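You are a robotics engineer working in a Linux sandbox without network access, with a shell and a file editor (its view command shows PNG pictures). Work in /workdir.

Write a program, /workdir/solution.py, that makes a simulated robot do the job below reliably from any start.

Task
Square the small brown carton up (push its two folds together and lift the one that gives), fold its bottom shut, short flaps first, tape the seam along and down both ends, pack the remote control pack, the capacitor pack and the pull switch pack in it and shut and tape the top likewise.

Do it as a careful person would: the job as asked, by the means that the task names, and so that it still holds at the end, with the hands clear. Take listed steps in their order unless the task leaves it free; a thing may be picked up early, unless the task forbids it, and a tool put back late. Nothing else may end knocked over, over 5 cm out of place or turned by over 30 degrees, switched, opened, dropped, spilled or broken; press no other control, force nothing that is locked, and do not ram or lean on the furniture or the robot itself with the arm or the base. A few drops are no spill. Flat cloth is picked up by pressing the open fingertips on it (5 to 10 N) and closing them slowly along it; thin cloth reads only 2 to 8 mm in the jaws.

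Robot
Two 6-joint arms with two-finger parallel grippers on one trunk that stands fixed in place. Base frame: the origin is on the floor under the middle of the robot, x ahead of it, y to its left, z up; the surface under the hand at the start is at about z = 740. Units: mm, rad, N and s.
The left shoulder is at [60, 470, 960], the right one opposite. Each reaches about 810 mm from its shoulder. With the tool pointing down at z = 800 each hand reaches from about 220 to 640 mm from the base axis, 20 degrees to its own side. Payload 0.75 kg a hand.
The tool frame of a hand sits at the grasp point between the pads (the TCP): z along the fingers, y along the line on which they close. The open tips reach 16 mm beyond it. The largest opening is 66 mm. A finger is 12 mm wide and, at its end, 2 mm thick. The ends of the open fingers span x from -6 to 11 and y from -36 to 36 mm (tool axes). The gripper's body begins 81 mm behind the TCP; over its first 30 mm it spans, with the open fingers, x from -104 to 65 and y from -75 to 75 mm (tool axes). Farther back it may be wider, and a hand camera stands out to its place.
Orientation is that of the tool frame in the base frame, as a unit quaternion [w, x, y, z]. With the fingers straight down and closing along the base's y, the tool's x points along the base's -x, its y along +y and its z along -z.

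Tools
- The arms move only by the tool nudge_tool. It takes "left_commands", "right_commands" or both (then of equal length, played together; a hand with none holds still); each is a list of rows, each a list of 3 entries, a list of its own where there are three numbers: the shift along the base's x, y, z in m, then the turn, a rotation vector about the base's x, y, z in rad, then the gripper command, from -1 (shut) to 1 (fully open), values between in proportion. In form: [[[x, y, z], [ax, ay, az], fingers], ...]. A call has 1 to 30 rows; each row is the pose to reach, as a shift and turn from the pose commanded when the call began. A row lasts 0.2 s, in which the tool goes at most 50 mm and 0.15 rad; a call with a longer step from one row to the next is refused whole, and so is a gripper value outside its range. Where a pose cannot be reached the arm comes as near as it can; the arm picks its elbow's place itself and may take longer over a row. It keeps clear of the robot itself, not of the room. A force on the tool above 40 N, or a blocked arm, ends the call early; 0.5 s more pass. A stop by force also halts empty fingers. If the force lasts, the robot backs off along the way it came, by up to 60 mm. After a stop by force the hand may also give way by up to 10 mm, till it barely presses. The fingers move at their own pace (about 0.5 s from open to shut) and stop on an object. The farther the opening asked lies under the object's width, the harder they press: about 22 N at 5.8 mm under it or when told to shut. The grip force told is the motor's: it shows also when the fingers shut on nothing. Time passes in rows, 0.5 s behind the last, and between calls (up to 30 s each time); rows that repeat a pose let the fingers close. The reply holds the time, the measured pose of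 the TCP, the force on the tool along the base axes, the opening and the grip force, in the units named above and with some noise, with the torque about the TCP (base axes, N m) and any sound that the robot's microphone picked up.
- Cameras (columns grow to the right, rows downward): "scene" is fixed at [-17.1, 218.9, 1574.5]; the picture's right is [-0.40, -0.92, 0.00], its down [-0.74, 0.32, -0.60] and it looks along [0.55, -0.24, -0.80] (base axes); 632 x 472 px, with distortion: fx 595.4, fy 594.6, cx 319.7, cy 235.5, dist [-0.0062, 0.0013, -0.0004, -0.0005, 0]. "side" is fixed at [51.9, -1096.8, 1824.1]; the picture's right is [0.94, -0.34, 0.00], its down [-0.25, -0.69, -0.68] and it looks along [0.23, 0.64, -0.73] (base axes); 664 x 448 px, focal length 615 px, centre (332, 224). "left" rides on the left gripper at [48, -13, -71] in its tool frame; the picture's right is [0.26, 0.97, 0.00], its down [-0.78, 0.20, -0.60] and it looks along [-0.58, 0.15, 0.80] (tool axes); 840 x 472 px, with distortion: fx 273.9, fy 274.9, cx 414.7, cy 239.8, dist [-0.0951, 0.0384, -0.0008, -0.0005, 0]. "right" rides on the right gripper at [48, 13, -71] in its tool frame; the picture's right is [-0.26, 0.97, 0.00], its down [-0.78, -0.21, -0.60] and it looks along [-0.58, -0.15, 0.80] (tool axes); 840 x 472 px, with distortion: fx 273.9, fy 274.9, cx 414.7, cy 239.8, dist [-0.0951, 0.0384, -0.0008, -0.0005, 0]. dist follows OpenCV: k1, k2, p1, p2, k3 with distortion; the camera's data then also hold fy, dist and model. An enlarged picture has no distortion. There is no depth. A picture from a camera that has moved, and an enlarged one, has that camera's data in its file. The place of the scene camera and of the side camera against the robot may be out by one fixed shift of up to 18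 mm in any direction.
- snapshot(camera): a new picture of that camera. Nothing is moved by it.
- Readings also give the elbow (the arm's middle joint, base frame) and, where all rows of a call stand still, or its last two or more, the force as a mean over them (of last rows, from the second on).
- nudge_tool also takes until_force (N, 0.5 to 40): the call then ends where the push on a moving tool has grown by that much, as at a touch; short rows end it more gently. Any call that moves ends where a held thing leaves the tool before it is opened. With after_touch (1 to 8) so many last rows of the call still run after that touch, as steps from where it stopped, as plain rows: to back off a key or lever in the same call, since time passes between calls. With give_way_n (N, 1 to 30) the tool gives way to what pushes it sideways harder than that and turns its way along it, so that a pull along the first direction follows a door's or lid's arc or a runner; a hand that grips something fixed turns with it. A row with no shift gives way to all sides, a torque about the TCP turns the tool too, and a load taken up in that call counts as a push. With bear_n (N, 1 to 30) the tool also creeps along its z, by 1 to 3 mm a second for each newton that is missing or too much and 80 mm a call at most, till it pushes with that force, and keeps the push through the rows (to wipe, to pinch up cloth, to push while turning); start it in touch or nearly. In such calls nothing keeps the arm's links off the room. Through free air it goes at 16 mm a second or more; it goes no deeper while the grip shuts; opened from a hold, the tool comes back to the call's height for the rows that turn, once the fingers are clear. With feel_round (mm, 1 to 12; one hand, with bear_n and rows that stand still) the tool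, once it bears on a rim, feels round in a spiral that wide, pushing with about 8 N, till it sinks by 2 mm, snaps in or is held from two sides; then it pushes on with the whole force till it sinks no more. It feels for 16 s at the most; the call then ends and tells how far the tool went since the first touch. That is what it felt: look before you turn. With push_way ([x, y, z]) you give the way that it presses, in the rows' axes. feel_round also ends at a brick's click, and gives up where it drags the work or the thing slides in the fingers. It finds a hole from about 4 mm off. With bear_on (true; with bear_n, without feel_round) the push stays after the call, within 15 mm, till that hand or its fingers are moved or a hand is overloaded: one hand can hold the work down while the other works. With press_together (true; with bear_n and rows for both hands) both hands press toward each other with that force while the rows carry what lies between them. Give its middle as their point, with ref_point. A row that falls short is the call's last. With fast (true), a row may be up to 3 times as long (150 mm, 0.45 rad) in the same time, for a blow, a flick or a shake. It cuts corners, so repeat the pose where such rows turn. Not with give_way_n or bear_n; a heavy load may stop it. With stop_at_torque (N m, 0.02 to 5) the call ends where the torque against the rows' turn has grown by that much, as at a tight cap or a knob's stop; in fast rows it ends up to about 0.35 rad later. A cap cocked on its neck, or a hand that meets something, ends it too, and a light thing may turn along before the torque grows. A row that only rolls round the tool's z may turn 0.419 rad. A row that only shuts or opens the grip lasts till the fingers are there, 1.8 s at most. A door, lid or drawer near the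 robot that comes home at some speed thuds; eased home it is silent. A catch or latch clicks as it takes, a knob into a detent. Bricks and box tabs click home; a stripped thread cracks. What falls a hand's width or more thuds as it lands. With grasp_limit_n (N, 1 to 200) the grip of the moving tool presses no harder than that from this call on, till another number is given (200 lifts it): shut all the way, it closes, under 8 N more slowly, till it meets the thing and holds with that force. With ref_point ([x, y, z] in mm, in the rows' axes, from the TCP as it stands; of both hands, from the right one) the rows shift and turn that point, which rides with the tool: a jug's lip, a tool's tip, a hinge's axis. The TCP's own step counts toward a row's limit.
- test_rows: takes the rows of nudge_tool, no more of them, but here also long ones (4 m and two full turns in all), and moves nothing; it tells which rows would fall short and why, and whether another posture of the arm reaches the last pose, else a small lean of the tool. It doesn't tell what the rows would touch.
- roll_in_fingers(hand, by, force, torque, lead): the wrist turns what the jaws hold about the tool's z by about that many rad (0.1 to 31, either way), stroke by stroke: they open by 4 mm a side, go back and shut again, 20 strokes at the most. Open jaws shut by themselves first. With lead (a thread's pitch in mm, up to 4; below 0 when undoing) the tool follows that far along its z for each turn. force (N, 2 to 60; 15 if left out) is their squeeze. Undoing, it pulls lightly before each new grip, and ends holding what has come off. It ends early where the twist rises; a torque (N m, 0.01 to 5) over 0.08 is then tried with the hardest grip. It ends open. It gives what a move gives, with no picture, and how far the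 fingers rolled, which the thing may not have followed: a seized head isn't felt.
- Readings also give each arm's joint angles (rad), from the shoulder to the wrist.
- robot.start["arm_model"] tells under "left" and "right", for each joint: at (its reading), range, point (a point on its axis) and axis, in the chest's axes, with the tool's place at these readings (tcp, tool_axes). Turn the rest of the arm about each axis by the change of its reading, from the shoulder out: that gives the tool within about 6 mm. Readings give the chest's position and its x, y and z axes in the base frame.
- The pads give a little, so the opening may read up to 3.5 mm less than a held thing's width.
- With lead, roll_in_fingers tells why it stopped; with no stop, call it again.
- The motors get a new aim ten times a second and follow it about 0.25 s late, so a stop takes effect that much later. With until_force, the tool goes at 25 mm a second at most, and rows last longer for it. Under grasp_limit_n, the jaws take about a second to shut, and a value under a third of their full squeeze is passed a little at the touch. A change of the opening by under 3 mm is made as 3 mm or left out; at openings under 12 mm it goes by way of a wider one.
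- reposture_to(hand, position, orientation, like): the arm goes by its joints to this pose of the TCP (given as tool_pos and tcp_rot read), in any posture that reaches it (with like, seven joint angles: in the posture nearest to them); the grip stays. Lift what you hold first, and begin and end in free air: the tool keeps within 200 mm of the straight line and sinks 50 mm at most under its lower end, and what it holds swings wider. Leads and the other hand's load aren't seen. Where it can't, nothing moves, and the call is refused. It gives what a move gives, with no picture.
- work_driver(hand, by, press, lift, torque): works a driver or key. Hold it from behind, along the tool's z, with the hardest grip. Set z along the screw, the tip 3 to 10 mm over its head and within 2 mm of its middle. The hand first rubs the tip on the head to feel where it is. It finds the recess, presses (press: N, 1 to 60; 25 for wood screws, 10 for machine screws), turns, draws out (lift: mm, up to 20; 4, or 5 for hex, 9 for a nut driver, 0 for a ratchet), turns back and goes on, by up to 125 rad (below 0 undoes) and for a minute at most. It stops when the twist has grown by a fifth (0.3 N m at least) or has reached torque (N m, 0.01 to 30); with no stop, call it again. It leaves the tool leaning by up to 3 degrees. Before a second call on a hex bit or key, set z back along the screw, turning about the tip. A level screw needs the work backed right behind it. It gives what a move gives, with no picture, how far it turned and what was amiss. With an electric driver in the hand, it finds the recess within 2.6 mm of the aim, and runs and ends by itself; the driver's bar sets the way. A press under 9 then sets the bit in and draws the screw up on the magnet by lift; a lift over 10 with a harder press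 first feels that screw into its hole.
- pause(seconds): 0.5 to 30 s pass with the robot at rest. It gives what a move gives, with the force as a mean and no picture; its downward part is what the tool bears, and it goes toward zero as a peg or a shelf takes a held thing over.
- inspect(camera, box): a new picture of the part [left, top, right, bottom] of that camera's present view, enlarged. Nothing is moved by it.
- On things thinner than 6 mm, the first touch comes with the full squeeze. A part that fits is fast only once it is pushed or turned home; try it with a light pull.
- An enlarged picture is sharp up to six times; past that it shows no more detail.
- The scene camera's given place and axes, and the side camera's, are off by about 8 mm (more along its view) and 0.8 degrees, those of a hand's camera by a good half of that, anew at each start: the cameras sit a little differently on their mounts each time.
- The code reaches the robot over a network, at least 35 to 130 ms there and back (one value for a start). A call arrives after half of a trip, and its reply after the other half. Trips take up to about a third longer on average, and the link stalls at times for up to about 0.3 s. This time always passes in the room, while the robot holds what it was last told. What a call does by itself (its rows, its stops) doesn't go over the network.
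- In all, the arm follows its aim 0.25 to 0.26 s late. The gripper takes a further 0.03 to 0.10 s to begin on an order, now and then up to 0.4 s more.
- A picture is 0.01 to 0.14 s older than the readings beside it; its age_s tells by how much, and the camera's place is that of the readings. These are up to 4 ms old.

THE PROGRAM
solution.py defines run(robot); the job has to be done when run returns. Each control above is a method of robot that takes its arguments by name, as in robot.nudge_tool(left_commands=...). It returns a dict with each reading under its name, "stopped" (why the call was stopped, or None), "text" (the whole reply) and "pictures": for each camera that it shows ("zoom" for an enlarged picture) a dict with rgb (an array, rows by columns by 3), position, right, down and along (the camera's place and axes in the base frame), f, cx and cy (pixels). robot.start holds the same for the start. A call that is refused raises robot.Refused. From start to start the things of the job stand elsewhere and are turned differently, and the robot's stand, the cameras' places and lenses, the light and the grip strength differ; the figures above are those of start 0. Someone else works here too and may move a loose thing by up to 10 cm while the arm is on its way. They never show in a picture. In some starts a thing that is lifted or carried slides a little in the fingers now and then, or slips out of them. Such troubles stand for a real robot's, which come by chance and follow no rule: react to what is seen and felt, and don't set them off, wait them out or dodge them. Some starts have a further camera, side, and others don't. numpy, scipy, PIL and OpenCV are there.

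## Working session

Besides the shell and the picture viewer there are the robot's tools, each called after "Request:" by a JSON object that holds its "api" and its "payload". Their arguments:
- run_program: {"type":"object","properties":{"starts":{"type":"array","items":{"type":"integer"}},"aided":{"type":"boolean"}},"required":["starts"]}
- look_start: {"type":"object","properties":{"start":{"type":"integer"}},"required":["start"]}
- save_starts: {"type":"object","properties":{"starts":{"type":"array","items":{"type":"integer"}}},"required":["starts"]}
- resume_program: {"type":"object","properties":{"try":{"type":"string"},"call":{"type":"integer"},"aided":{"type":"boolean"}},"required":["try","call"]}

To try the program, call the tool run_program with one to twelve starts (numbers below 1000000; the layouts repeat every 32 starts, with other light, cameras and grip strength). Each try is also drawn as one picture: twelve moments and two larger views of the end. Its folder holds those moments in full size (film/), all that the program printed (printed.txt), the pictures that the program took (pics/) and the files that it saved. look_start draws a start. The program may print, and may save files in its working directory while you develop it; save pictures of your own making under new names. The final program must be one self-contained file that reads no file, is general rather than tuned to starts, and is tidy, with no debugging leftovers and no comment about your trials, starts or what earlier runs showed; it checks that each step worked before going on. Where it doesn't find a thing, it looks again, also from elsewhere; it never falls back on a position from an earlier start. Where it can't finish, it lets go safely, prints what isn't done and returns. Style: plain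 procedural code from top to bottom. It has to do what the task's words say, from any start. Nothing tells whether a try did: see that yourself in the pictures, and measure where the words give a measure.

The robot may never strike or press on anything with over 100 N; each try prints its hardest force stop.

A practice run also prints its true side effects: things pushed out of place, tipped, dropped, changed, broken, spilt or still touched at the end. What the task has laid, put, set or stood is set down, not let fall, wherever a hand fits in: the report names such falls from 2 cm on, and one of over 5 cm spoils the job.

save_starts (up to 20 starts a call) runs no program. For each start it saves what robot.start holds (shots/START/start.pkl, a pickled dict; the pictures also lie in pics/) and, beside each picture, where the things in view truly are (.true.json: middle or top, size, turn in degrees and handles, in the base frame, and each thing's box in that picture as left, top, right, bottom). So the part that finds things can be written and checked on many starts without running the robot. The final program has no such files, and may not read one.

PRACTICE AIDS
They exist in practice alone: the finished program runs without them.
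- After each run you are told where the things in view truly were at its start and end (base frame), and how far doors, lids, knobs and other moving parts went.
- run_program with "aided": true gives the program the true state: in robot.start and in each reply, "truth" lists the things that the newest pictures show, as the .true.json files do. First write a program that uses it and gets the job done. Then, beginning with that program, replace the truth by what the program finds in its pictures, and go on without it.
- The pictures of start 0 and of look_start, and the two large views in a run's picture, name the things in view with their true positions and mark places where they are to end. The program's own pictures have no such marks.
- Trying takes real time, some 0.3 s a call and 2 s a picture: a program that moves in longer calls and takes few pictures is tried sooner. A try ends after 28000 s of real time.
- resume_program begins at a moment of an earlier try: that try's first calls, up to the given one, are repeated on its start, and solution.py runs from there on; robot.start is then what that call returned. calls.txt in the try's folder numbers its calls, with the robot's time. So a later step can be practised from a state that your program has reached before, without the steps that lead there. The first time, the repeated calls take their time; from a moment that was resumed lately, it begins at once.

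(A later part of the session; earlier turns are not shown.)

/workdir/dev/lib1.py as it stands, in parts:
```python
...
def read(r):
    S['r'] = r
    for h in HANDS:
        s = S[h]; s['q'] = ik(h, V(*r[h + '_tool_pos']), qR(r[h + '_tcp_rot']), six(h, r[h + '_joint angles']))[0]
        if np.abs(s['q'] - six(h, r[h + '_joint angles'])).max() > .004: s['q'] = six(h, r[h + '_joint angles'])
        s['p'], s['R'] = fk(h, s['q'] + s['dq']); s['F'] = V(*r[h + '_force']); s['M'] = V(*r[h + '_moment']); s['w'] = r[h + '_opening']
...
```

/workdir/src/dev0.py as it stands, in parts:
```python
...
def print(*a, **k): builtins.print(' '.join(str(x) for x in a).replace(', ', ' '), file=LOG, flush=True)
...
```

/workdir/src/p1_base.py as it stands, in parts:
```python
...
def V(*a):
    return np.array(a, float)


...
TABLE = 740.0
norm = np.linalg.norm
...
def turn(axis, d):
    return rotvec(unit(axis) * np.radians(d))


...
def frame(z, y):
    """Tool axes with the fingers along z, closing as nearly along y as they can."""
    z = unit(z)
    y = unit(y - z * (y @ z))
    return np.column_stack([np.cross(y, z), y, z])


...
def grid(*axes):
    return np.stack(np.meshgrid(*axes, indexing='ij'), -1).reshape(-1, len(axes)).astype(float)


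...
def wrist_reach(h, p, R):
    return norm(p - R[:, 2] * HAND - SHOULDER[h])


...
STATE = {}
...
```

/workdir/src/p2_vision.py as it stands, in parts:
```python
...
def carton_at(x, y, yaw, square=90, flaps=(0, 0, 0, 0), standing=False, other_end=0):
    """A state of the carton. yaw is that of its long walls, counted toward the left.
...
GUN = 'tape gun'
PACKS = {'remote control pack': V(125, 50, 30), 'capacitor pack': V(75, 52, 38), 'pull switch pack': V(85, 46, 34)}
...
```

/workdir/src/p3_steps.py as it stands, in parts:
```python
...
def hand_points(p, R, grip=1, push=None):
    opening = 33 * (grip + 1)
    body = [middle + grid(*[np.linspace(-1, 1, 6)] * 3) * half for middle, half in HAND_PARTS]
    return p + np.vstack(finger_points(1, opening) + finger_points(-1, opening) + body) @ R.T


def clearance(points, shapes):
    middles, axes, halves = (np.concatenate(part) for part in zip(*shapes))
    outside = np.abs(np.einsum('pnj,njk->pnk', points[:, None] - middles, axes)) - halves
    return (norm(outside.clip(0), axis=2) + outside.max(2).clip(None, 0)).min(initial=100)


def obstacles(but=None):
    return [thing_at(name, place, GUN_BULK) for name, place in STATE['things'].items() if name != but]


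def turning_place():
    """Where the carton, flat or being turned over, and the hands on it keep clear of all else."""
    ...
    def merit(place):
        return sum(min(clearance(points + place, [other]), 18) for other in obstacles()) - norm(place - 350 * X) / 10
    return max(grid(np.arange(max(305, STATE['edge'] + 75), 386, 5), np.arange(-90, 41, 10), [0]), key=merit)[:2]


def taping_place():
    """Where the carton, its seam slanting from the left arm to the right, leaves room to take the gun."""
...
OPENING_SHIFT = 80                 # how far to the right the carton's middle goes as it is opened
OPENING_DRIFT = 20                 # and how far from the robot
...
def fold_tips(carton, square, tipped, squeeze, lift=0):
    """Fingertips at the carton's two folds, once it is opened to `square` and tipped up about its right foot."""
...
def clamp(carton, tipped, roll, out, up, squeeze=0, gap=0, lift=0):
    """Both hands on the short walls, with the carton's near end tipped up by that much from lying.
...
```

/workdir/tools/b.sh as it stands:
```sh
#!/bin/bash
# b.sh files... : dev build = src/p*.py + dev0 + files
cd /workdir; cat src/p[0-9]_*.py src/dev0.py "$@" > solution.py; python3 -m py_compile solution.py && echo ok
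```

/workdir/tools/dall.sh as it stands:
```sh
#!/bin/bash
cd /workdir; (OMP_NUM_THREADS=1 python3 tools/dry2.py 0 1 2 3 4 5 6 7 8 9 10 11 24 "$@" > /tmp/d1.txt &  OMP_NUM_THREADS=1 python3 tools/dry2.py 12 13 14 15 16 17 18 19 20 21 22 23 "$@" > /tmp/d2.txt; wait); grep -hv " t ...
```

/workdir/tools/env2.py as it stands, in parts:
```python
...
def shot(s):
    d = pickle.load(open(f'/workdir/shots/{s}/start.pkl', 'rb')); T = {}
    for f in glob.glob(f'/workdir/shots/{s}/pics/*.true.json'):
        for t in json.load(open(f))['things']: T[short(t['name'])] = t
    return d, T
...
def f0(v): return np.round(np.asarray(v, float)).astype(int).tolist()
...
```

```bash
cd /workdir; time tools/dall.sh
```

```text
open_carton:199 < square_up:54               things -9@2
open_carton:203 < square_up:54               tab -0@1 things -8@2
open_carton:207 < square_up:54               tab 4@6
open_carton:208 < square_up:54               tab -0@1 things -8@2
open_carton:213 < square_up:54               tab -0@4 things -10@2
open_carton:216 < square_up:54               tab 5@0 things 2@2
open_carton:218 < square_up:54               tab 5@2
open_carton:219 < square_up:54               things -9@2
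take_gun:70 < tape:68                        tab 7@0 things 10@0
take_gun:72 < tape:68                        tab 7@0 things 10@0
run_tape:152 < tape:69                       gap 23@0
run_tape:153 < tape:69                       gap 14@0
quarter_turn:246 < tip_over:80               things 9@2
quarter_turn:246 < tip_over:82               things 8@2
quarter_turn:252 < tip_over:82               things 5@2
pack:264 < pack_it:98                        tab 4@11 things 10@2
pack:266 < pack_it:98                        tab 4@11 things 10@2

slide_flat:164 < square_up:53                rD 17@20
slide_flat:167 < square_up:53                rD 17@20
slide_flat:168 < square_up:53                rD 17@20
open_carton:199 < square_up:54               things 10@23
open_carton:203 < square_up:54               tab -0@12 things 5@23
open_carton:207 < square_up:54               tab 4@23
open_carton:208 < square_up:54               tab -0@12 things 5@23
open_carton:213 < square_up:54               tab -0@13 things 4@23
open_carton:216 < square_up:54               tab 5@13
open_carton:218 < square_up:54               tab 5@14
take_gun:70 < tape:68                        tab 7@12 things 10@21
take_gun:72 < tape:68                        tab 7@12 things 10@21
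run_tape:152 < tape:69                       gap 23@12
run_tape:153 < tape:69                       gap 14@13
pack:264 < pack_it:98                        tab 4@16 rD 17@20 rlim 3@20 things -0@18
pack:266 < pack_it:98                        tab 4@18 rD 17@20 rlim 3@20 things -0@18
pack:272 < pack_it:98                        rD 17@20 things 10@18
real	5m5.573s
user	8m43.975s
sys	0m0.271s
```

```bash
cd /workdir; sed -n 152,153p src/p4_tape.py; python3 tools/dry2.py 2 open_carton why | grep thing | awk '{print $2,$5,$6,$9,$10,$11,$12,$13,$14,$15,$16,$17,$18,$19,$20,$21,$22,$23,$24}' | sort -u | head -8; python3 - <<'E'
exec(open('/workdir/tools/env2.py').read())
for s in (2,23,15,13,6,14):
  d,T=shot(s); print(s,T['red tape gun']['centre'],T['red tape gun']['yaw'],end=' ')
  for e in (170,245):
    th = {GUN: T['red tape gun'], **{n: T[n] for n in PACKS}}
    STATE.update(edge=e, things={n: V(*t['centre'][:2], t['yaw'], 0) for n, t in th.items()})
    print(turning_place(), taping_place(),end=' ')
  print()
E
```

```text
    roll((-108, 80, 3, 1), (-104, 68, 5, 1, 5), (-80, 66, 8, 2, 7))
    go('right', holding_pose(held, 25), pressing_pose(carton, 80, -120, 90, turned=25, by=42), step=15)
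< -0@2 things                
< -9@2                 
< 5@2 things                
open_carton:199 None left thing0 0 d -4.4 tool [ 5. 0. 16.] at [355. 240. 780.] carton [355. 40.
open_carton:199 None left thing0 0 d -8.4 tool [-2. 2. -5.] at [357. 239. 772.] carton [355. 40. 90.]
open_carton:199 None left thing0 0 d -8.7 tool [-0. -2. 16.] at [353. 234. 767.] carton [355. 40. 90.]
open_carton:203 None left thing0 0 d -8.3 tool [-2. 2. -5.] at [357. 239. 762.] carton [355. 40. 90.]
open_carton:203 None left thing0 0 d -8.4 tool [-2. 2. -5.] at [357. 239. 766.] carton [355. 40. 90.]
2 [404.0, 278.0, 769.0] 25.0 [355. -40.] [324.5    5.    38.62] [355. -40.] [340.     5.    38.62] 
23 [435.0, 244.0, 769.0] -2.0 [315. -90.] [322.   0.  38.] [320. -90.] [340.   0.  38.] 
15 [420.0, 268.0, 769.0] 14.0 [370. -90.] [324.5    5.    38.62] [370. -90.] [340.     5.    38.62] 
13 [418.0, 262.0, 769.0] 5.0 [355. -90.] [327.    10.    39.25] [355. -90.] [340.    10.    39.25] 
6 [356.0, 355.0, 769.0] 2.0 [305. -20.] [334.5   25.    41.12] [330. -50.] [340.    25.    41.12] 
14 [354.0, 345.0, 769.0] 0.0 [305. -70.] [334.5   25.    41.12] [320. -70.] [340.    25.    41.12] 
```

```bash
cd /workdir; python3 - <<'E'
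exec(open('/workdir/tools/env2.py').read())
poses = fold_tips(carton_at(0, OPENING_SHIFT, 90, 2), 2, 0, 0)
for tipped, roll, out, up in ((0, 0, 0, 20), (0, 90, 30, 25), (-45, 45, 30, 25), (-90, 0, 30, 25)):
    poses += clamp(carton_at(0, 0, 90), tipped, roll, out, up, gap=20)
footprint = grid(np.linspace(-127, 127 + OPENING_DRIFT, 9), np.linspace(-185, 185, 13) + OPENING_SHIFT, [TABLE + 5])
sets=[hand_points(*p) for p in poses]+[footprint]
sets=[p[p[:,2]<TABLE+80] for p in sets]
for s in (2,):
  d,T=shot(s); th = {GUN: T['red tape gun'], **{n: T[n] for n in PACKS}}
  STATE.update(things={n: V(*t['centre'][:2], t['yaw'], 0) for n, t in th.items()})
  for x in (310,335,355,385):
    for y in (-110,-90,-70,-40):
      C=np.array([[clearance(p+V(x,y,0),[o]) for p in sets] for o in obstacles()])
      print(x,y,[(int(c.min()),int(c.argmin())) for c in C])
E
```

```text
310 -110 [(-1, 0), (56, 10), (100, 0), (46, 10)]
310 -90 [(-9, 0), (61, 10), (100, 0), (66, 10)]
310 -70 [(-9, 0), (68, 10), (100, 0), (86, 10)]
310 -40 [(-9, 8), (79, 10), (100, 0), (84, 5)]
335 -110 [(3, 0), (31, 10), (93, 10), (43, 10)]
335 -90 [(-3, 0), (37, 10), (100, 0), (63, 10)]
335 -70 [(-9, 0), (45, 10), (100, 0), (63, 5)]
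335 -40 [(-8, 0), (56, 10), (100, 0), (59, 5)]
355 -110 [(10, 0), (11, 10), (76, 10), (41, 10)]
355 -90 [(-1, 0), (19, 10), (89, 10), (45, 5)]
355 -70 [(-8, 0), (26, 10), (100, 0), (43, 5)]
355 -40 [(-6, 0), (38, 10), (100, 0), (39, 5)]
385 -110 [(-3, 0), (-5, 10), (54, 10), (18, 5)]
385 -90 [(-3, 0), (-5, 10), (71, 10), (16, 5)]
385 -70 [(-6, 0), (0, 10), (89, 10), (13, 5)]
385 -40 [(-17, 0), (10, 10), (96, 5), (9, 5)]
```

```bash
cd /workdir; python3 - <<'E'
p='src/p3_steps.py'; s=open(p).read()
s=s.replace('''        return sum(min(clearance(points + place, [other]), 18) for other in obstacles()) - norm(place - 350 * X) / 10
    return max(grid(np.arange(max(305, STATE['edge'] + 75), 386, 5), np.arange(-90, 41, 10), [0]), key=merit)[:2]
''','''        return -sum(max(0, 22 - clearance(points + place, [other])) ** 2 for other in others) - norm(place - 350 * X)
    others = obstacles()
    return max(grid(np.arange(max(305, STATE['edge'] + 75), 386, 5), np.arange(-140, 41, 10), [0]), key=merit)[:2]
''')
open(p,'w').write(s)
p='src/p4_tape.py'; s=open(p).read()
s=s.replace("    roll((-108, 80, 3, 1), (-104, 68, 5, 1, 5), (-80, 66, 8, 2, 7))\n","    roll((-108, 80, 3, 1), (-104, 68, 4, 1, 5), (-85, 66, 4, 2, 7))\n")
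open(p,'w').write(s)
E
(python3 tools/dry2.py 2 23 6 & python3 tools/dry2.py 13 15 14 0; wait) | grep -v "tab [-0-9]*@[0-9]*$"
```

```text
2 time 852 pics 54 turn  tape [324.5    5.    38.62]  [330  10]12.0r22/0/0/10 [330  10]7.0r22/0/0/12 [330  10]12.0r22/0/0/-20
23 time 830 pics 52 turn  tape [322.   0.  38.]  [362 -40]12.0r22/0/0/10 [362 -40]12.0r22/0/0/12 [362 -40]12.0r22/0/0/-20
6 time 877 pics 56 turn  tape [334.5   25.    41.12]  [330  70]7.0r30/7/0/34 [330  10]12.0r22/0/0/12 [330  10]12.0r22/0/0/-20
open_carton:214 < square_up:54               tab -0@2 things 12@23
take_gun:70 < tape:68                        tab 7@6 things 10@23
take_gun:72 < tape:68                        tab 7@6 things 10@6
run_tape:153 < tape:69                       gap 23@6
pack:264 < pack_it:98                        tab 5@6 things 10@2
pack:266 < pack_it:98                        tab 5@6 things 10@2
13 time 831 pics 52 turn  tape [327.    10.    39.25]  [362 -40]9.0r22/13/0/10 [362 -40]10.0r22/0/0/12 [362 -40]12.0r22/0/0/-20
15 time 828 pics 52 turn  tape [324.5    5.    38.62]  [362 -40]12.0r22/0/0/10 [362 -40]1.0r22/0/0/12 [362 -40]12.0r22/0/0/-20
14 time 857 pics 54 turn  tape [334.5   25.    41.12]  [300  70]12.0r22/0/0/10 [300  70]12.0r22/0/0/12 [300  70]12.0r22/0/0/-20
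0 time 829 pics 52 turn  tape [334.5   25.    41.12]  [362 -40]4.0r37/13/12/10 [362 -40]12.0r22/0/0/12 [362 -40]12.0r22/0/0/-20
drag:287 < shut_and_tape:71                  lD 4@15
drag:290 < shut_and_tape:71                  lD 10@15
take_gun:70 < tape:68                        tab 7@13 things 10@0
take_gun:72 < tape:68                        tab 7@13 things 10@0
run_tape:153 < tape:69                       gap 23@14
pack:264 < pack_it:98                        tab 4@0 things 6@15
pack:266 < pack_it:98                        tab 4@0 things 6@15
```

```bash
cd /workdir; python3 - <<'E'
exec(open('/workdir/tools/env2.py').read())
for s in range(25):
  d,T=shot(s); th = {GUN: T.get('red tape gun',dict(centre=[410, 380], yaw=10)), **{n: T[n] for n in PACKS}}
  STATE.update(edge=200, things={n: V(*t['centre'][:2], t['yaw'], 0) for n, t in th.items()})
  print(s,f0(turning_place()),end='; ')
print()
for x,y in ((350,-90),(350,-110),(350,-130),(330,-130),(310,-130),(370,-110)):
  c=carton_at(x,y,90,standing=True); t=c['along']; R=turn(t,-25)@frame(-Z,t)
  print(x,y,[int(wrist_reach('left',V(x,y+112,c['middle'][2]+47.5+42+u),R)) for u in (0,48,60)], [int(wrist_reach('left',V(x,y+112,c['middle'][2]+47.5+42+u),turn(t,-35)@frame(-Z,t))) for u in (0,48,60)])
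E
```

```text
0 [340, -110]; 1 [330, -120]; 2 [345, -120]; 3 [350, -80]; 4 [355, -110]; 5 [305, -110]; 6 [305, -50]; 7 [305, -40]; 8 [325, -70]; 9 [350, -30]; 10 [350, -10]; 11 [350, 20]; 12 [345, -40]; 13 [335, -140]; 14 [305, -70]; 15 [370, -140]; 16 [315, -40]; 17 [350, -40]; 18 [370, -110]; 19 [345, -70]; 20 [340, 0]; 21 [370, -70]; 22 [355, -70]; 23 [305, -100]; 24 [350, -40]; 
350 -90 [523, 541, 546] [506, 523, 528]
350 -110 [540, 558, 563] [524, 541, 545]
350 -130 [558, 575, 579] [542, 558, 562]
330 -130 [551, 568, 573] [536, 552, 557]
310 -130 [544, 562, 567] [530, 547, 551]
370 -110 [548, 565, 570] [531, 547, 552]
```

```bash
cd /workdir; python3 - <<'E'
p='src/p3_steps.py'; s=open(p).read()
s=s.replace("max(0, 22 - clearance(points + place, [other])) ** 2 for other in others) - norm(place - 350 * X)","max(0, 16 - clearance(points + place, [other])) ** 2 for other in others) - norm(place - 350 * X)").replace("np.arange(-140, 41, 10)","np.arange(-130, 41, 10)")
open(p,'w').write(s)
E
python3 - <<'E'
exec(open('/workdir/tools/env2.py').read())
for s in range(25):
  d,T=shot(s); th = {GUN: T.get('red tape gun',dict(centre=[410, 380], yaw=10)), **{n: T[n] for n in PACKS}}
  STATE.update(edge=200, things={n: V(*t['centre'][:2], t['yaw'], 0) for n, t in th.items()})
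  print(s,f0(turning_place()),end='; ')
E
tools/b.sh src/dev1.py
```

```text
0 [355, -50]; 1 [335, -70]; 2 [350, -110]; 3 [350, -30]; 4 [350, -60]; 5 [315, -110]; 6 [305, -50]; 7 [350, 0]; 8 [325, -20]; 9 [350, -20]; 10 [350, 0]; 11 [350, 10]; 12 [350, -30]; 13 [355, -90]; 14 [305, -70]; 15 [360, -100]; 16 [320, -30]; 17 [360, -30]; 18 [370, -60]; 19 [355, -20]; 20 [345, 0]; 21 [330, -20]; 22 [350, -20]; 23 [330, -100]; 24 [350, -30]; ok
```

Request:
{"api": "run_program", "payload": {"starts": [0,2,6,15,17,19,23,25], "aided": true}}

```text
start 0: the program ran to its end; ended at 1065 s after 533 calls; force stops 0; side effects: none; picture: runs/077_start0/film.png
truly, at the start (base frame, mm): small brown carton middle [415.0, 64.0, 742.0], turned -75.0 degrees; remote control pack middle [645.0, -129.0, 755.0], turned -82.0 degrees; small brown carton inside top [372.0, 52.0, 818.0], turned -75.0 degrees; capacitor pack middle [635.0, -303.0, 759.0], turned -115.0 degrees; pull switch pack middle [533.0, -262.0, 757.0], turned -92.0 degrees; small brown carton left bottom flap middle [324.0, 76.0, 748.0], turned to 0.0 degrees (shut 90.0, open 0.0); small brown carton left wall middle [406.0, 98.0, 748.0], turned to 2.0 degrees (shut 90.0, open 0.0); small brown carton front bottom flap middle [329.0, 41.0, 742.0], turned to 0.0 degrees (shut 90.0, open 0.0); small brown carton left top flap middle [488.0, 119.0, 748.0], turned to 0.0 degrees (shut 90.0, open 0.0); small brown carton front top flap middle [500.0, 87.0, 742.0], turned to 0.0 degrees (shut 90.0, open 0.0); small brown carton back bottom flap middle [368.0, -104.0, 751.0], turned to 0.0 degrees (shut 90.0, open 0.0); small brown carton back wall middle [453.0, -81.0, 751.0], turned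 to 178.0 degrees (shut 90.0, open 0.0); small brown carton right bottom flap middle [380.0, -137.0, 744.0], turned to -0.0 degrees (shut 90.0, open 0.0); small brown carton right wall middle [463.0, -115.0, 744.0], turned to 2.0 degrees (shut 90.0, open 0.0); red tape gun middle [422.0, 311.0, 769.0], turned 9.0 degrees; small brown carton back top flap middle [539.0, -58.0, 751.0], turned to 0.0 degrees (shut 90.0, open 0.0)
truly, at the end (base frame, mm): small brown carton middle [283.0, 85.0, 866.0], turned -137.0 degrees; remote control pack middle [645.0, -129.0, 755.0], turned -82.0 degrees; small brown carton inside top [336.0, 29.0, 911.0], turned -137.0 degrees; capacitor pack middle [635.0, -303.0, 759.0], turned -115.0 degrees; pull switch pack middle [533.0, -262.0, 757.0], turned -92.0 degrees; small brown carton left bottom flap middle [390.0, 79.0, 913.0], turned to 90.1 degrees (shut 90.0, open 0.0); red tape gun middle [426.0, 311.0, 769.0], turned 8.0 degrees; small brown carton left wall middle [418.0, 106.0, 866.0], turned to 90.3 degrees (shut 90.0, open 0.0); small brown carton front bottom flap middle [310.0, 57.0, 917.0], turned to 90.3 degrees (shut 90.0, open 0.0); small brown carton right bottom flap middle [283.0, -21.0, 913.0], turned to 90.1 degrees (shut 90.0, open 0.0); small brown carton right wall middle [255.0, -48.0, 866.0], turned to 90.3 degrees (shut 90.0, open 0.0); small brown carton left top flap middle [418.0, 106.0, 782.0], turned to -0.0 degrees (shut 90.0, open 0.0); small brown carton back bottom flap middle [363.0, 1.0, 917.0], turned to 90.3 degrees (shut 90.0, open 0.0); small brown carton back wall middle [389.0, -27.0, 866.0], turned to 89.7 degrees (shut 90.0, open 0.0); small brown carton front top flap middle [283.0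, 85.0, 778.0], turned to -0.1 degrees (shut 90.0, open 0.0); small brown carton right top flap middle [255.0, -48.0, 782.0], turned to 0.0 degrees (shut 90.0, open 0.0)
truly, parts that move: small brown carton left bottom flap turns from 90 (shut) to 0 (open) degrees: 0 at the start, 0 to 140.9 on the way, 90.1 at the end; small brown carton left wall turns from 90 (shut) to 0 (open) degrees: 2 at the start, 2 to 135 on the way, 90.3 at the end; small brown carton front bottom flap turns from 90 (shut) to 0 (open) degrees: 0 at the start, 0 to 90.4 on the way, 90.3 at the end; small brown carton left top flap turns from 90 (shut) to 0 (open) degrees: 0 at the start, 0 to 0 on the way, -0 at the end; small brown carton front top flap turns from 90 (shut) to 0 (open) degrees: 0 at the start, -3.7 to 1.4 on the way, -0.1 at the end; small brown carton back bottom flap turns from 90 (shut) to 0 (open) degrees: 0 at the start, 0 to 90.4 on the way, 90.3 at the end; small brown carton back wall turns from 90 (shut) to 0 (open) degrees: 178 at the start, 45 to 178 on the way, 89.7 at the end; small brown carton right bottom flap turns from 90 (shut) to 0 (open) degrees: -0 at the start, -1.8 to 140.7 on the way, 90.1 at the end

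start 2: the program ran to its end; ended at 326 s after 184 calls; force stops 0; side effects: none; picture: runs/077_start2/film.png
truly, at the start (base frame, mm): remote control pack middle [560.0, -170.0, 755.0], turned -112.0 degrees; small brown carton inside top [349.0, 31.0, 818.0], turned -92.0 degrees; capacitor pack middle [584.0, -300.0, 759.0], turned -99.0 degrees; pull switch pack middle [496.0, -300.0, 757.0], turned -83.0 degrees; small brown carton left bottom flap middle [310.0, 68.0, 748.0], turned to 0.0 degrees (shut 90.0, open 0.0); small brown carton left wall middle [395.0, 64.0, 748.0], turned to 2.0 degrees (shut 90.0, open 0.0); small brown carton front bottom flap middle [304.0, 33.0, 742.0], turned to 0.0 degrees (shut 90.0, open 0.0); small brown carton left top flap middle [480.0, 61.0, 748.0], turned to 0.0 degrees (shut 90.0, open 0.0); small brown carton front top flap middle [482.0, 26.0, 742.0], turned to 0.0 degrees (shut 90.0, open 0.0); small brown carton back bottom flap middle [298.0, -117.0, 751.0], turned to 0.0 degrees (shut 90.0, open 0.0); small brown carton back wall middle [387.0, -120.0, 751.0], turned to 178.0 degrees (shut 90.0, open 0.0); small brown carton right wall middle [385.0, -156.0, 744.0], turned to 2.0 degrees (shut 90.0, open 0.0); small brown carton right bottom flap middle [300.0, -152.0, 744.0], turned to -0.0 degrees (shut 90.0, open 0.0); small brown carton right top flap middle [470.0, -159.0, 744.0], turned to -0.0 degrees (shut 90.0, open 0.0); small brown carton back top flap middle [475.0, -124.0, 751.0], turned to 0.0 degrees (shut 90.0, open 0.0); red tape gun middle [404.0, 278.0, 769.0], turned 25.0 degrees
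truly, at the end (base frame, mm): small brown carton middle [304.0, -142.0, 866.0], turned -93.0 degrees; remote control pack middle [560.0, -170.0, 755.0], turned -112.0 degrees; small brown carton inside top [381.0, -146.0, 911.0], turned -93.0 degrees; capacitor pack middle [584.0, -300.0, 759.0], turned -99.0 degrees; pull switch pack middle [500.0, -330.0, 757.0], turned -82.0 degrees; small brown carton right bottom flap middle [375.0, -258.0, 951.0], turned to -0.0 degrees (shut 90.0, open 0.0); small brown carton right wall middle [375.0, -258.0, 866.0], turned to 89.8 degrees (shut 90.0, open 0.0); small brown carton front bottom flap middle [304.0, -142.0, 955.0], turned to 0.1 degrees (shut 90.0, open 0.0); small brown carton back bottom flap middle [458.0, -151.0, 955.0], turned to 0.0 degrees (shut 90.0, open 0.0); small brown carton right top flap middle [375.0, -258.0, 782.0], turned to 0.9 degrees (shut 90.0, open 0.0); small brown carton back wall middle [458.0, -151.0, 866.0], turned to 90.2 degrees (shut 90.0, open 0.0); red tape gun middle [404.0, 278.0, 769.0], turned 25.0 degrees; small brown carton left bottom flap middle [387.0, -35.0, 951.0], turned to 0.0 degrees (shut 90.0, open 0.0); small brown carton front top flap middle [304.0, -142.0, 778.0], turned to 0.2 degrees (shut 90.0, open 0.0); small brown carton back top flap middle [458.0, -151.0, 778.0], turned to 0.0 degrees (shut 90.0, open 0.0); small brown carton left wall middle [387.0, -35.0, 866.0], turned to 89.8 degrees (shut 90.0, open 0.0)
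truly, parts that move: small brown carton left bottom flap turns from 90 (shut) to 0 (open) degrees: 0 at the start, 0 to 0 on the way, 0 at the end; small brown carton left wall turns from 90 (shut) to 0 (open) degrees: 2 at the start, 2 to 135 on the way, 89.8 at the end; small brown carton front bottom flap turns from 90 (shut) to 0 (open) degrees: 0 at the start, 0 to 0.1 on the way, 0.1 at the end; small brown carton left top flap turns from 90 (shut) to 0 (open) degrees: 0 at the start, 0 to 0 on the way, 0 at the end; small brown carton front top flap turns from 90 (shut) to 0 (open) degrees: 0 at the start, 0 to 0.2 on the way, 0.2 at the end; small brown carton back bottom flap turns from 90 (shut) to 0 (open) degrees: 0 at the start, 0 to 0 on the way, 0 at the end; small brown carton back wall turns from 90 (shut) to 0 (open) degrees: 178 at the start, 45 to 178 on the way, 90.2 at the end; small brown carton right wall turns from 90 (shut) to 0 (open) degrees: 2 at the start, 2 to 135 on the way, 89.8 at the end

start 6: the program ran to its end; ended at 886 s after 469 calls; force stops 0; side effects: none; picture: runs/077_start6/film.png
truly, at the start (base frame, mm): small brown carton middle [320.0, 8.0, 742.0], turned -109.0 degrees; remote control pack middle [526.0, -18.0, 755.0], turned -98.0 degrees; small brown carton inside top [277.0, 22.0, 818.0], turned -109.0 degrees; capacitor pack middle [533.0, -184.0, 759.0], turned -85.0 degrees; pull switch pack middle [440.0, -215.0, 757.0], turned -111.0 degrees; small brown carton left wall middle [331.0, 42.0, 748.0], turned to 2.0 degrees (shut 90.0, open 0.0); small brown carton left top flap middle [411.0, 15.0, 748.0], turned to 0.0 degrees (shut 90.0, open 0.0); small brown carton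 back top flap middle [356.0, -162.0, 751.0], turned to 0.0 degrees (shut 90.0, open 0.0); small brown carton right top flap middle [341.0, -194.0, 744.0], turned to -0.0 degrees (shut 90.0, open 0.0); small brown carton left bottom flap middle [250.0, 69.0, 748.0], turned to 0.0 degrees (shut 90.0, open 0.0); small brown carton front top flap middle [404.0, -20.0, 742.0], turned to 0.0 degrees (shut 90.0, open 0.0); small brown carton back wall middle [272.0, -134.0, 751.0], turned to 178.0 degrees (shut 90.0, open 0.0); red tape gun middle [356.0, 355.0, 769.0], turned 2.0 degrees; small brown carton front bottom flap middle [235.0, 37.0, 742.0], turned to 0.0 degrees (shut 90.0, open 0.0); small brown carton back bottom flap middle [188.0, -106.0, 751.0], turned to 0.0 degrees (shut 90.0, open 0.0); carton leaflet middle [701.0, 25.0, 873.0], turned -97.0 degrees
truly, at the end (base frame, mm): small brown carton middle [265.0, 43.0, 866.0], turned -141.0 degrees; remote control pack middle [526.0, -18.0, 755.0], turned -98.0 degrees; small brown carton inside top [313.0, -17.0, 911.0], turned -141.0 degrees; capacitor pack middle [533.0, -184.0, 759.0], turned -85.0 degrees; pull switch pack middle [453.0, -283.0, 757.0], turned -111.0 degrees; red tape gun middle [285.0, 238.0, 767.0], turned 62.0 degrees; small brown carton right bottom flap middle [256.0, -63.0, 913.0], turned to 90.0 degrees (shut 90.0, open 0.0); small brown carton back wall middle [362.0, -77.0, 866.0], turned to 90.1 degrees (shut 90.0, open 0.0); small brown carton back bottom flap middle [338.0, -47.0, 917.0], turned to 90.3 degrees (shut 90.0, open 0.0); small brown carton right wall middle [227.0, -87.0, 866.0], turned to 89.9 degrees (shut 90.0, open 0.0); small brown carton left bottom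 flap middle [371.0, 29.0, 913.0], turned to 90.0 degrees (shut 90.0, open 0.0); small brown carton left wall middle [401.0, 53.0, 866.0], turned to 89.9 degrees (shut 90.0, open 0.0); small brown carton front bottom flap middle [289.0, 13.0, 917.0], turned to 90.3 degrees (shut 90.0, open 0.0); small brown carton back top flap middle [361.0, -76.0, 778.0], turned to 1.5 degrees (shut 90.0, open 0.0); small brown carton right top flap middle [226.0, -87.0, 782.0], turned to 0.0 degrees (shut 90.0, open 0.0); small brown carton left top flap middle [401.0, 53.0, 782.0], turned to -0.0 degrees (shut 90.0, open 0.0)
truly, parts that move: small brown carton left wall turns from 90 (shut) to 0 (open) degrees: 2 at the start, 2 to 135 on the way, 89.9 at the end; small brown carton left top flap turns from 90 (shut) to 0 (open) degrees: 0 at the start, 0 to 0 on the way, -0 at the end; small brown carton back top flap turns from 90 (shut) to 0 (open) degrees: 0 at the start, -0.5 to 5.4 on the way, 1.5 at the end; small brown carton right top flap turns from 90 (shut) to 0 (open) degrees: -0 at the start, -0 to -0 on the way, 0 at the end; small brown carton left bottom flap turns from 90 (shut) to 0 (open) degrees: 0 at the start, 0 to 140.7 on the way, 90 at the end; small brown carton front top flap turns from 90 (shut) to 0 (open) degrees: 0 at the start, -4.7 to 1.1 on the way, -1.4 at the end; small brown carton back wall turns from 90 (shut) to 0 (open) degrees: 178 at the start, 45 to 178 on the way, 90.1 at the end; small brown carton front bottom flap turns from 90 (shut) to 0 (open) degrees: 0 at the start, 0 to 90.4 on the way, 90.3 at the end

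start 15: the program ran to its end; ended at 1110 s after 566 calls; force stops 0; side effects: none; picture: runs/077_start15/film.png
truly, at the start (base frame, mm): remote control pack middle [569.0, -154.0, 755.0], turned -94.0 degrees; small brown carton inside top [344.0, 18.0, 818.0], turned -101.0 degrees; capacitor pack middle [589.0, -354.0, 759.0], turned -107.0 degrees; pull switch pack middle [507.0, -351.0, 757.0], turned -84.0 degrees; small brown carton left bottom flap middle [311.0, 60.0, 748.0], turned to 0.0 degrees (shut 90.0, open 0.0); small brown carton left wall middle [394.0, 44.0, 748.0], turned to 2.0 degrees (shut 90.0, open 0.0); small brown carton front bottom flap middle [301.0, 26.0, 742.0], turned to 0.0 degrees (shut 90.0, open 0.0); small brown carton left top flap middle [478.0, 27.0, 748.0], turned to 0.0 degrees (shut 90.0, open 0.0); small brown carton right wall middle [352.0, -173.0, 744.0], turned to 2.0 degrees (shut 90.0, open 0.0); small brown carton front top flap middle [475.0, -8.0, 742.0], turned to 0.0 degrees (shut 90.0, open 0.0); small brown carton right top flap middle [436.0, -189.0, 744.0], turned to -0.0 degrees (shut 90.0, open 0.0); red tape gun middle [420.0, 268.0, 769.0], turned 14.0 degrees; small brown carton back wall middle [359.0, -138.0, 751.0], turned to 178.0 degrees (shut 90.0, open 0.0); small brown carton right bottom flap middle [269.0, -156.0, 744.0], turned to -0.0 degrees (shut 90.0, open 0.0); small brown carton back top flap middle [446.0, -155.0, 751.0], turned to 0.0 degrees (shut 90.0, open 0.0); small brown carton back bottom flap middle [272.0, -121.0, 751.0], turned to 0.0 degrees (shut 90.0, open 0.0)
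truly, at the end (base frame, mm): small brown carton middle [280.0, 62.0, 866.0], turned -140.0 degrees; remote control pack middle [569.0, -154.0, 755.0], turned -94.0 degrees; small brown carton inside top [329.0, 3.0, 911.0], turned -140.0 degrees; capacitor pack middle [589.0, -354.0, 759.0], turned -107.0 degrees; pull switch pack middle [507.0, -351.0, 757.0], turned -84.0 degrees; red tape gun middle [426.0, 267.0, 769.0], turned 11.0 degrees; small brown carton left bottom flap middle [385.0, 49.0, 913.0], turned to 90.8 degrees (shut 90.0, open 0.0); small brown carton right bottom flap middle [272.0, -45.0, 913.0], turned to 90.9 degrees (shut 90.0, open 0.0); small brown carton back bottom flap middle [353.0, -28.0, 917.0], turned to 90.4 degrees (shut 90.0, open 0.0); small brown carton back wall middle [377.0, -57.0, 866.0], turned to 90.3 degrees (shut 90.0, open 0.0); small brown carton left wall middle [415.0, 73.0, 866.0], turned to 89.7 degrees (shut 90.0, open 0.0); small brown carton front bottom flap middle [304.0, 32.0, 917.0], turned to 90.4 degrees (shut 90.0, open 0.0); small brown carton right wall middle [242.0, -69.0, 866.0], turned to 89.7 degrees (shut 90.0, open 0.0); small brown carton left top flap middle [415.0, 73.0, 782.0], turned to -0.0 degrees (shut 90.0, open 0.0); small brown carton back top flap middle [377.0, -57.0, 778.0], turned to -0.5 degrees (shut 90.0, open 0.0); small brown carton front top flap middle [280.0, 61.0, 778.0], turned to 1.0 degrees (shut 90.0, open 0.0)
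truly, parts that move: small brown carton left bottom flap turns from 90 (shut) to 0 (open) degrees: 0 at the start, 0 to 140.7 on the way, 90.8 at the end; small brown carton left wall turns from 90 (shut) to 0 (open) degrees: 2 at the start, 2 to 135 on the way, 89.7 at the end; small brown carton front bottom flap turns from 90 (shut) to 0 (open) degrees: 0 at the start, -1.5 to 90.6 on the way, 90.4 at the end; small brown carton left top flap turns from 90 (shut) to 0 (open) degrees: 0 at the start, 0 to 0 on the way, -0 at the end; small brown carton right wall turns from 90 (shut) to 0 (open) degrees: 2 at the start, 2 to 135 on the way, 89.7 at the end; small brown carton front top flap turns from 90 (shut) to 0 (open) degrees: 0 at the start, -3.5 to 1.4 on the way, 1 at the end; small brown carton right top flap turns from 90 (shut) to 0 (open) degrees: -0 at the start, -0 to -0 on the way, 0 at the end; small brown carton back wall turns from 90 (shut) to 0 (open) degrees: 178 at the start, 45 to 178 on the way, 90.3 at the end

start 17: the program ran to its end; ended at 992 s after 515 calls; force stops 0; side effects: none; picture: runs/077_start17/film.png
truly, at the start (base frame, mm): remote control pack middle [599.0, -56.0, 755.0], turned -77.0 degrees; small brown carton inside top [363.0, 139.0, 818.0], turned -110.0 degrees; capacitor pack middle [602.0, -240.0, 759.0], turned -60.0 degrees; pull switch pack middle [476.0, -211.0, 757.0], turned -94.0 degrees; small brown carton left bottom flap middle [337.0, 186.0, 748.0], turned to 0.0 degrees (shut 90.0, open 0.0); small brown carton front bottom flap middle [321.0, 154.0, 742.0], turned to 0.0 degrees (shut 90.0, open 0.0); small brown carton left wall middle [417.0, 157.0, 748.0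], turned to 2.0 degrees (shut 90.0, open 0.0); small brown carton back bottom flap middle [270.0, 13.0, 751.0], turned to 0.0 degrees (shut 90.0, open 0.0); small brown carton back wall middle [354.0, -17.0, 751.0], turned to 178.0 degrees (shut 90.0, open 0.0); small brown carton left top flap middle [497.0, 128.0, 748.0], turned to 0.0 degrees (shut 90.0, open 0.0); small brown carton front top flap middle [488.0, 94.0, 742.0], turned to 0.0 degrees (shut 90.0, open 0.0); small brown carton right bottom flap middle [262.0, -21.0, 744.0], turned to -0.0 degrees (shut 90.0, open 0.0); small brown carton right wall middle [342.0, -50.0, 744.0], turned to 2.0 degrees (shut 90.0, open 0.0); small brown carton back top flap middle [437.0, -47.0, 751.0], turned to 0.0 degrees (shut 90.0, open 0.0); small brown carton right top flap middle [421.0, -79.0, 744.0], turned to -0.0 degrees (shut 90.0, open 0.0); red tape gun middle [421.0, 384.0, 769.0], turned 14.0 degrees
truly, at the end (base frame, mm): small brown carton middle [308.0, 100.0, 866.0], turned -141.0 degrees; remote control pack middle [599.0, -56.0, 755.0], turned -77.0 degrees; small brown carton inside top [356.0, 40.0, 911.0], turned -141.0 degrees; capacitor pack middle [602.0, -240.0, 759.0], turned -60.0 degrees; pull switch pack middle [476.0, -211.0, 757.0], turned -94.0 degrees; small brown carton left bottom flap middle [413.0, 86.0, 913.0], turned to 90.0 degrees (shut 90.0, open 0.0); small brown carton front bottom flap middle [331.0, 70.0, 917.0], turned to 90.3 degrees (shut 90.0, open 0.0); small brown carton left wall middle [443.0, 109.0, 866.0], turned to 89.5 degrees (shut 90.0, open 0.0); red tape gun middle [420.0, 384.0, 769.0], turned 14.0 degrees; small brown carton right bottom flap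 middle [298.0, -7.0, 913.0], turned to 90.0 degrees (shut 90.0, open 0.0); small brown carton right wall middle [268.0, -31.0, 866.0], turned to 89.5 degrees (shut 90.0, open 0.0); small brown carton back bottom flap middle [379.0, 9.0, 917.0], turned to 90.3 degrees (shut 90.0, open 0.0); small brown carton front top flap middle [308.0, 99.0, 778.0], turned to 1.0 degrees (shut 90.0, open 0.0); small brown carton left top flap middle [443.0, 109.0, 782.0], turned to 0.0 degrees (shut 90.0, open 0.0); small brown carton back wall middle [403.0, -21.0, 866.0], turned to 90.5 degrees (shut 90.0, open 0.0); small brown carton right top flap middle [268.0, -31.0, 782.0], turned to -0.0 degrees (shut 90.0, open 0.0)
truly, parts that move: small brown carton left bottom flap turns from 90 (shut) to 0 (open) degrees: 0 at the start, 0 to 141.7 on the way, 90 at the end; small brown carton front bottom flap turns from 90 (shut) to 0 (open) degrees: 0 at the start, -0.2 to 90.4 on the way, 90.3 at the end; small brown carton left wall turns from 90 (shut) to 0 (open) degrees: 2 at the start, 2 to 135 on the way, 89.5 at the end; small brown carton back bottom flap turns from 90 (shut) to 0 (open) degrees: 0 at the start, -0.1 to 90.3 on the way, 90.3 at the end; small brown carton back wall turns from 90 (shut) to 0 (open) degrees: 178 at the start, 45 to 178 on the way, 90.5 at the end; small brown carton left top flap turns from 90 (shut) to 0 (open) degrees: 0 at the start, 0 to 0 on the way, 0 at the end; small brown carton front top flap turns from 90 (shut) to 0 (open) degrees: 0 at the start, -4.2 to 1.2 on the way, 1 at the end; small brown carton right bottom flap turns from 90 (shut) to 0 (open) degrees: -0 at the start, -2.1 to 141 on the way, 90 at the end

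start 19: the program ran to its end; ended at 868 s after 462 calls; force stops 0; side effects: tape gun on the floor; picture: runs/077_start19/film.png
truly, at the start (base frame, mm): small brown carton middle [432.0, 70.0, 742.0], turned -120.0 degrees; remote control pack middle [653.0, -92.0, 755.0], turned -109.0 degrees; small brown carton inside top [393.0, 92.0, 818.0], turned -120.0 degrees; capacitor pack middle [623.0, -253.0, 759.0], turned -83.0 degrees; pull switch pack middle [515.0, -290.0, 757.0], turned -105.0 degrees; small brown carton right top flap middle [414.0, -133.0, 744.0], turned to -0.0 degrees (shut 90.0, open 0.0); small brown carton back top flap middle [435.0, -104.0, 751.0], turned to 0.0 degrees (shut 90.0, open 0.0); small brown carton left bottom flap middle [376.0, 142.0, 748.0], turned to 0.0 degrees (shut 90.0, open 0.0); small brown carton right wall middle [340.0, -91.0, 744.0], turned to 2.0 degrees (shut 90.0, open 0.0); small brown carton front bottom flap middle [355.0, 114.0, 742.0], turned to 0.0 degrees (shut 90.0, open 0.0); small brown carton back wall middle [358.0, -60.0, 751.0], turned to 178.0 degrees (shut 90.0, open 0.0); small brown carton left wall middle [449.0, 100.0, 748.0], turned to 2.0 degrees (shut 90.0, open 0.0); small brown carton right bottom flap middle [267.0, -49.0, 744.0], turned to -0.0 degrees (shut 90.0, open 0.0); small brown carton back bottom flap middle [281.0, -17.0, 751.0], turned to 0.0 degrees (shut 90.0, open 0.0); red tape gun middle [452.0, 322.0, 769.0], turned -5.0 degrees; small brown carton left top flap middle [523.0, 58.0, 748.0], turned to 0.0 degrees (shut 90.0, open 0.0)
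truly, at the end (base frame, mm): small brown carton middle [253.0, 37.0, 866.0], turned -135.0 degrees; remote control pack middle [653.0, -92.0, 755.0], turned -109.0 degrees; small brown carton inside top [307.0, -17.0, 911.0], turned -135.0 degrees; capacitor pack middle [623.0, -253.0, 759.0], turned -83.0 degrees; pull switch pack middle [515.0, -290.0, 757.0], turned -105.0 degrees; small brown carton right bottom flap middle [255.0, -69.0, 913.0], turned to 90.6 degrees (shut 90.0, open 0.0); small brown carton right wall middle [228.0, -96.0, 866.0], turned to 90.2 degrees (shut 90.0, open 0.0); small brown carton back bottom flap middle [335.0, -44.0, 917.0], turned to 90.3 degrees (shut 90.0, open 0.0); small brown carton back wall middle [362.0, -71.0, 866.0], turned to 89.8 degrees (shut 90.0, open 0.0); small brown carton left bottom flap middle [360.0, 35.0, 913.0], turned to 90.6 degrees (shut 90.0, open 0.0); small brown carton left wall middle [387.0, 62.0, 866.0], turned to 90.2 degrees (shut 90.0, open 0.0); small brown carton front bottom flap middle [280.0, 10.0, 917.0], turned to 90.4 degrees (shut 90.0, open 0.0); small brown carton right top flap middle [228.0, -96.0, 782.0], turned to -0.0 degrees (shut 90.0, open 0.0); small brown carton back top flap middle [362.0, -71.0, 778.0], turned to 0.9 degrees (shut 90.0, open 0.0); small brown carton left top flap middle [387.0, 62.0, 782.0], turned to 0.0 degrees (shut 90.0, open 0.0); small brown carton front top flap middle [253.0, 38.0, 778.0], turned to -0.8 degrees (shut 90.0, open 0.0)
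truly, parts that move: small brown carton right top flap turns from 90 (shut) to 0 (open) degrees: -0 at the start, -0 to -0 on the way, -0 at the end; small brown carton back top flap turns from 90 (shut) to 0 (open) degrees: 0 at the start, -0.6 to 5.4 on the way, 0.9 at the end; small brown carton left bottom flap turns from 90 (shut) to 0 (open) degrees: 0 at the start, -0.4 to 140.3 on the way, 90.6 at the end; small brown carton right wall turns from 90 (shut) to 0 (open) degrees: 2 at the start, 2 to 135 on the way, 90.2 at the end; small brown carton front bottom flap turns from 90 (shut) to 0 (open) degrees: 0 at the start, 0 to 90.4 on the way, 90.4 at the end; small brown carton back wall turns from 90 (shut) to 0 (open) degrees: 178 at the start, 45 to 178 on the way, 89.8 at the end; small brown carton left wall turns from 90 (shut) to 0 (open) degrees: 2 at the start, 2 to 135 on the way, 90.2 at the end; small brown carton right bottom flap turns from 90 (shut) to 0 (open) degrees: -0 at the start, -1.5 to 140.3 on the way, 90.6 at the end

start 23: the program ran to its end; ended at 1094 s after 532 calls; force stops 0; side effects: none; picture: runs/077_start23/film.png
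truly, at the start (base frame, mm): small brown carton middle [420.0, 36.0, 742.0], turned -103.0 degrees; remote control pack middle [575.0, -154.0, 755.0], turned -91.0 degrees; small brown carton inside top [377.0, 46.0, 818.0], turned -103.0 degrees; capacitor pack middle [573.0, -318.0, 759.0], turned -89.0 degrees; pull switch pack middle [469.0, -361.0, 757.0], turned -107.0 degrees; small brown carton left bottom flap middle [346.0, 90.0, 748.0], turned to 0.0 degrees (shut 90.0, open 0.0); small brown carton front bottom flap middle [334.0, 56.0, 742.0], turned to 0.0 degrees (shut 90.0, open 0.0); small brown carton left wall middle [429.0, 70.0, 748.0], turned to 2.0 degrees (shut 90.0, open 0.0); small brown carton back bottom flap middle [299.0, -89.0, 751.0], turned to 0.0 degrees (shut 90.0, open 0.0); small brown carton left top flap middle [511.0, 50.0, 748.0], turned to 0.0 degrees (shut 90.0, open 0.0); red tape gun middle [435.0, 244.0, 769.0], turned -2.0 degrees; small brown carton front top flap middle [507.0, 15.0, 742.0], turned to 0.0 degrees (shut 90.0, open 0.0); small brown carton back wall middle [386.0, -110.0, 751.0], turned to 178.0 degrees (shut 90.0, open 0.0); small brown carton right wall middle [378.0, -144.0, 744.0], turned to 2.0 degrees (shut 90.0, open 0.0); small brown carton right bottom flap middle [295.0, -125.0, 744.0], turned to -0.0 degrees (shut 90.0, open 0.0); small brown carton right top flap middle [460.0, -164.0, 744.0], turned to -0.0 degrees (shut 90.0, open 0.0)
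truly, at the end (base frame, mm): small brown carton middle [276.0, 66.0, 866.0], turned -142.0 degrees; remote control pack middle [575.0, -154.0, 755.0], turned -91.0 degrees; small brown carton inside top [323.0, 5.0, 911.0], turned -142.0 degrees; capacitor pack middle [573.0, -318.0, 759.0], turned -89.0 degrees; pull switch pack middle [469.0, -361.0, 757.0], turned -107.0 degrees; red tape gun middle [442.0, 239.0, 769.0], turned -2.0 degrees; small brown carton left bottom flap middle [382.0, 50.0, 913.0], turned to 90.0 degrees (shut 90.0, open 0.0); small brown carton left wall middle [412.0, 73.0, 866.0], turned to 90.1 degrees (shut 90.0, open 0.0); small brown carton front bottom flap middle [299.0, 36.0, 917.0], turned to 90.3 degrees (shut 90.0, open 0.0); small brown carton back wall middle [370.0, -55.0, 866.0], turned to 89.9 degrees (shut 90.0, open 0.0); small brown carton right bottom flap middle [264.0, -39.0, 913.0], turned to 90.0 degrees (shut 90.0, open 0.0); small brown carton back bottom flap middle [347.0, -25.0, 917.0], turned to 90.3 degrees (shut 90.0, open 0.0); small brown carton right wall middle [234.0, -63.0, 866.0], turned to 90.1 degrees (shut 90.0, open 0.0); small brown carton left top flap middle [412.0, 73.0, 782.0], turned to -0.0 degrees (shut 90.0, open 0.0); small brown carton front top flap middle [276.0, 66.0, 778.0], turned to 1.1 degrees (shut 90.0, open 0.0); small brown carton back top flap middle [370.0, -55.0, 778.0], turned to -0.2 degrees (shut 90.0, open 0.0)
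truly, parts that move: small brown carton left bottom flap turns from 90 (shut) to 0 (open) degrees: 0 at the start, 0 to 140.7 on the way, 90 at the end; small brown carton front bottom flap turns from 90 (shut) to 0 (open) degrees: 0 at the start, 0 to 90.4 on the way, 90.3 at the end; small brown carton left wall turns from 90 (shut) to 0 (open) degrees: 2 at the start, 2 to 135 on the way, 90.1 at the end; small brown carton back bottom flap turns from 90 (shut) to 0 (open) degrees: 0 at the start, 0 to 90.4 on the way, 90.3 at the end; small brown carton left top flap turns from 90 (shut) to 0 (open) degrees: 0 at the start, 0 to 0 on the way, -0 at the end; small brown carton front top flap turns from 90 (shut) to 0 (open) degrees: 0 at the start, -5.1 to 1.3 on the way, 1.1 at the end; small brown carton back wall turns from 90 (shut) to 0 (open) degrees: 178 at the start, 45 to 178 on the way, 89.9 at the end; small brown carton right wall turns from 90 (shut) to 0 (open) degrees: 2 at the start, 2 to 135 on the way, 90.1 at the end

start 25: the program ran to its end; ended at 1647 s after 834 calls; force stops 0; side effects: none; picture: runs/077_start25/film.png
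truly, at the start (base frame, mm): small brown carton middle [378.0, 115.0, 742.0], turned -90.0 degrees; remote control pack middle [573.0, -40.0, 755.0], turned -91.0 degrees; small brown carton inside top [333.0, 115.0, 818.0], turned -90.0 degrees; capacitor pack middle [573.0, -215.0, 759.0], turned -88.0 degrees; pull switch pack middle [483.0, -225.0, 757.0], turned -91.0 degrees; small brown carton left wall middle [378.0, 150.0, 748.0], turned to 2.0 degrees (shut 90.0, open 0.0); small brown carton left top flap middle [463.0, 150.0, 748.0], turned to 0.0 degrees (shut 90.0, open 0.0); small brown carton front top flap middle [467.0, 115.0, 742.0], turned to 0.0 degrees (shut 90.0, open 0.0); small brown carton left bottom flap middle [293.0, 150.0, 748.0], turned to 0.0 degrees (shut 90.0, open 0.0); small brown carton front bottom flap middle [289.0, 115.0, 742.0], turned to 0.0 degrees (shut 90.0, open 0.0); small brown carton back wall middle [378.0, -35.0, 751.0], turned to 178.0 degrees (shut 90.0, open 0.0); small brown carton back top flap middle [467.0, -35.0, 751.0], turned to 0.0 degrees (shut 90.0, open 0.0); small brown carton back bottom flap middle [289.0, -35.0, 751.0], turned to 0.0 degrees (shut 90.0, open 0.0); red tape gun middle [418.0, 355.0, 769.0], turned 10.0 degrees; small brown carton right wall middle [378.0, -70.0, 744.0], turned to 2.0 degrees (shut 90.0, open 0.0); carton leaflet middle [738.0, 60.0, 873.0], turned -90.0 degrees
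truly, at the end (base frame, mm): small brown carton middle [399.0, -23.0, 792.0], turned -136.0 degrees; remote control pack middle [383.0, 24.0, 762.0], turned -137.0 degrees; small brown carton inside top [346.0, 33.0, 748.0], turned -136.0 degrees; capacitor pack middle [364.0, 96.0, 766.0], turned -136.0 degrees; pull switch pack middle [293.0, 38.0, 764.0], turned -136.0 degrees; red tape gun middle [422.0, 356.0, 769.0], turned 10.0 degrees; small brown carton left top flap middle [399.0, 83.0, 839.0], turned to 90.0 degrees (shut 90.0, open 0.0); small brown carton back top flap middle [318.0, 59.0, 843.0], turned to 90.3 degrees (shut 90.0, open 0.0); small brown carton left wall middle [426.0, 110.0, 792.0], turned to 89.1 degrees (shut 90.0, open 0.0); small brown carton back wall middle [291.0, 87.0, 792.0], turned to 90.9 degrees (shut 90.0, open 0.0); small brown carton right top flap middle [292.0, -19.0, 839.0], turned to 90.0 degrees (shut 90.0, open 0.0); small brown carton right wall middle [265.0, -45.0, 792.0], turned to 89.1 degrees (shut 90.0, open 0.0); small brown carton front top flap middle [373.0, 5.0, 843.0], turned to 90.3 degrees (shut 90.0, open 0.0); small brown carton left bottom flap middle [399.0, 83.0, 745.0], turned to 89.7 degrees (shut 90.0, open 0.0); small brown carton back bottom flap middle [318.0, 59.0, 742.0], turned to 90.0 degrees (shut 90.0, open 0.0); blue plug middle [604.0, -458.0, 746.0], turned 179.0 degrees
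truly, parts that move: small brown carton left wall turns from 90 (shut) to 0 (open) degrees: 2 at the start, 2 to 135 on the way, 89.1 at the end; small brown carton left top flap turns from 90 (shut) to 0 (open) degrees: 0 at the start, -2.6 to 134.4 on the way, 90 at the end; small brown carton front top flap turns from 90 (shut) to 0 (open) degrees: 0 at the start, -134.4 to 90.4 on the way, 90.3 at the end; small brown carton left bottom flap turns from 90 (shut) to 0 (open) degrees: 0 at the start, 0 to 141.1 on the way, 89.7 at the end; small brown carton front bottom flap turns from 90 (shut) to 0 (open) degrees: 0 at the start, -1.5 to 90.5 on the way, 90 at the end; small brown carton back wall turns from 90 (shut) to 0 (open) degrees: 178 at the start, 45 to 178 on the way, 90.9 at the end; small brown carton back top flap turns from 90 (shut) to 0 (open) degrees: 0 at the start, -126.5 to 90.5 on the way, 90.3 at the end; small brown carton back bottom flap turns from 90 (shut) to 0 (open) degrees: 0 at the start, -1.5 to 90.5 on the way, 90 at the end
```

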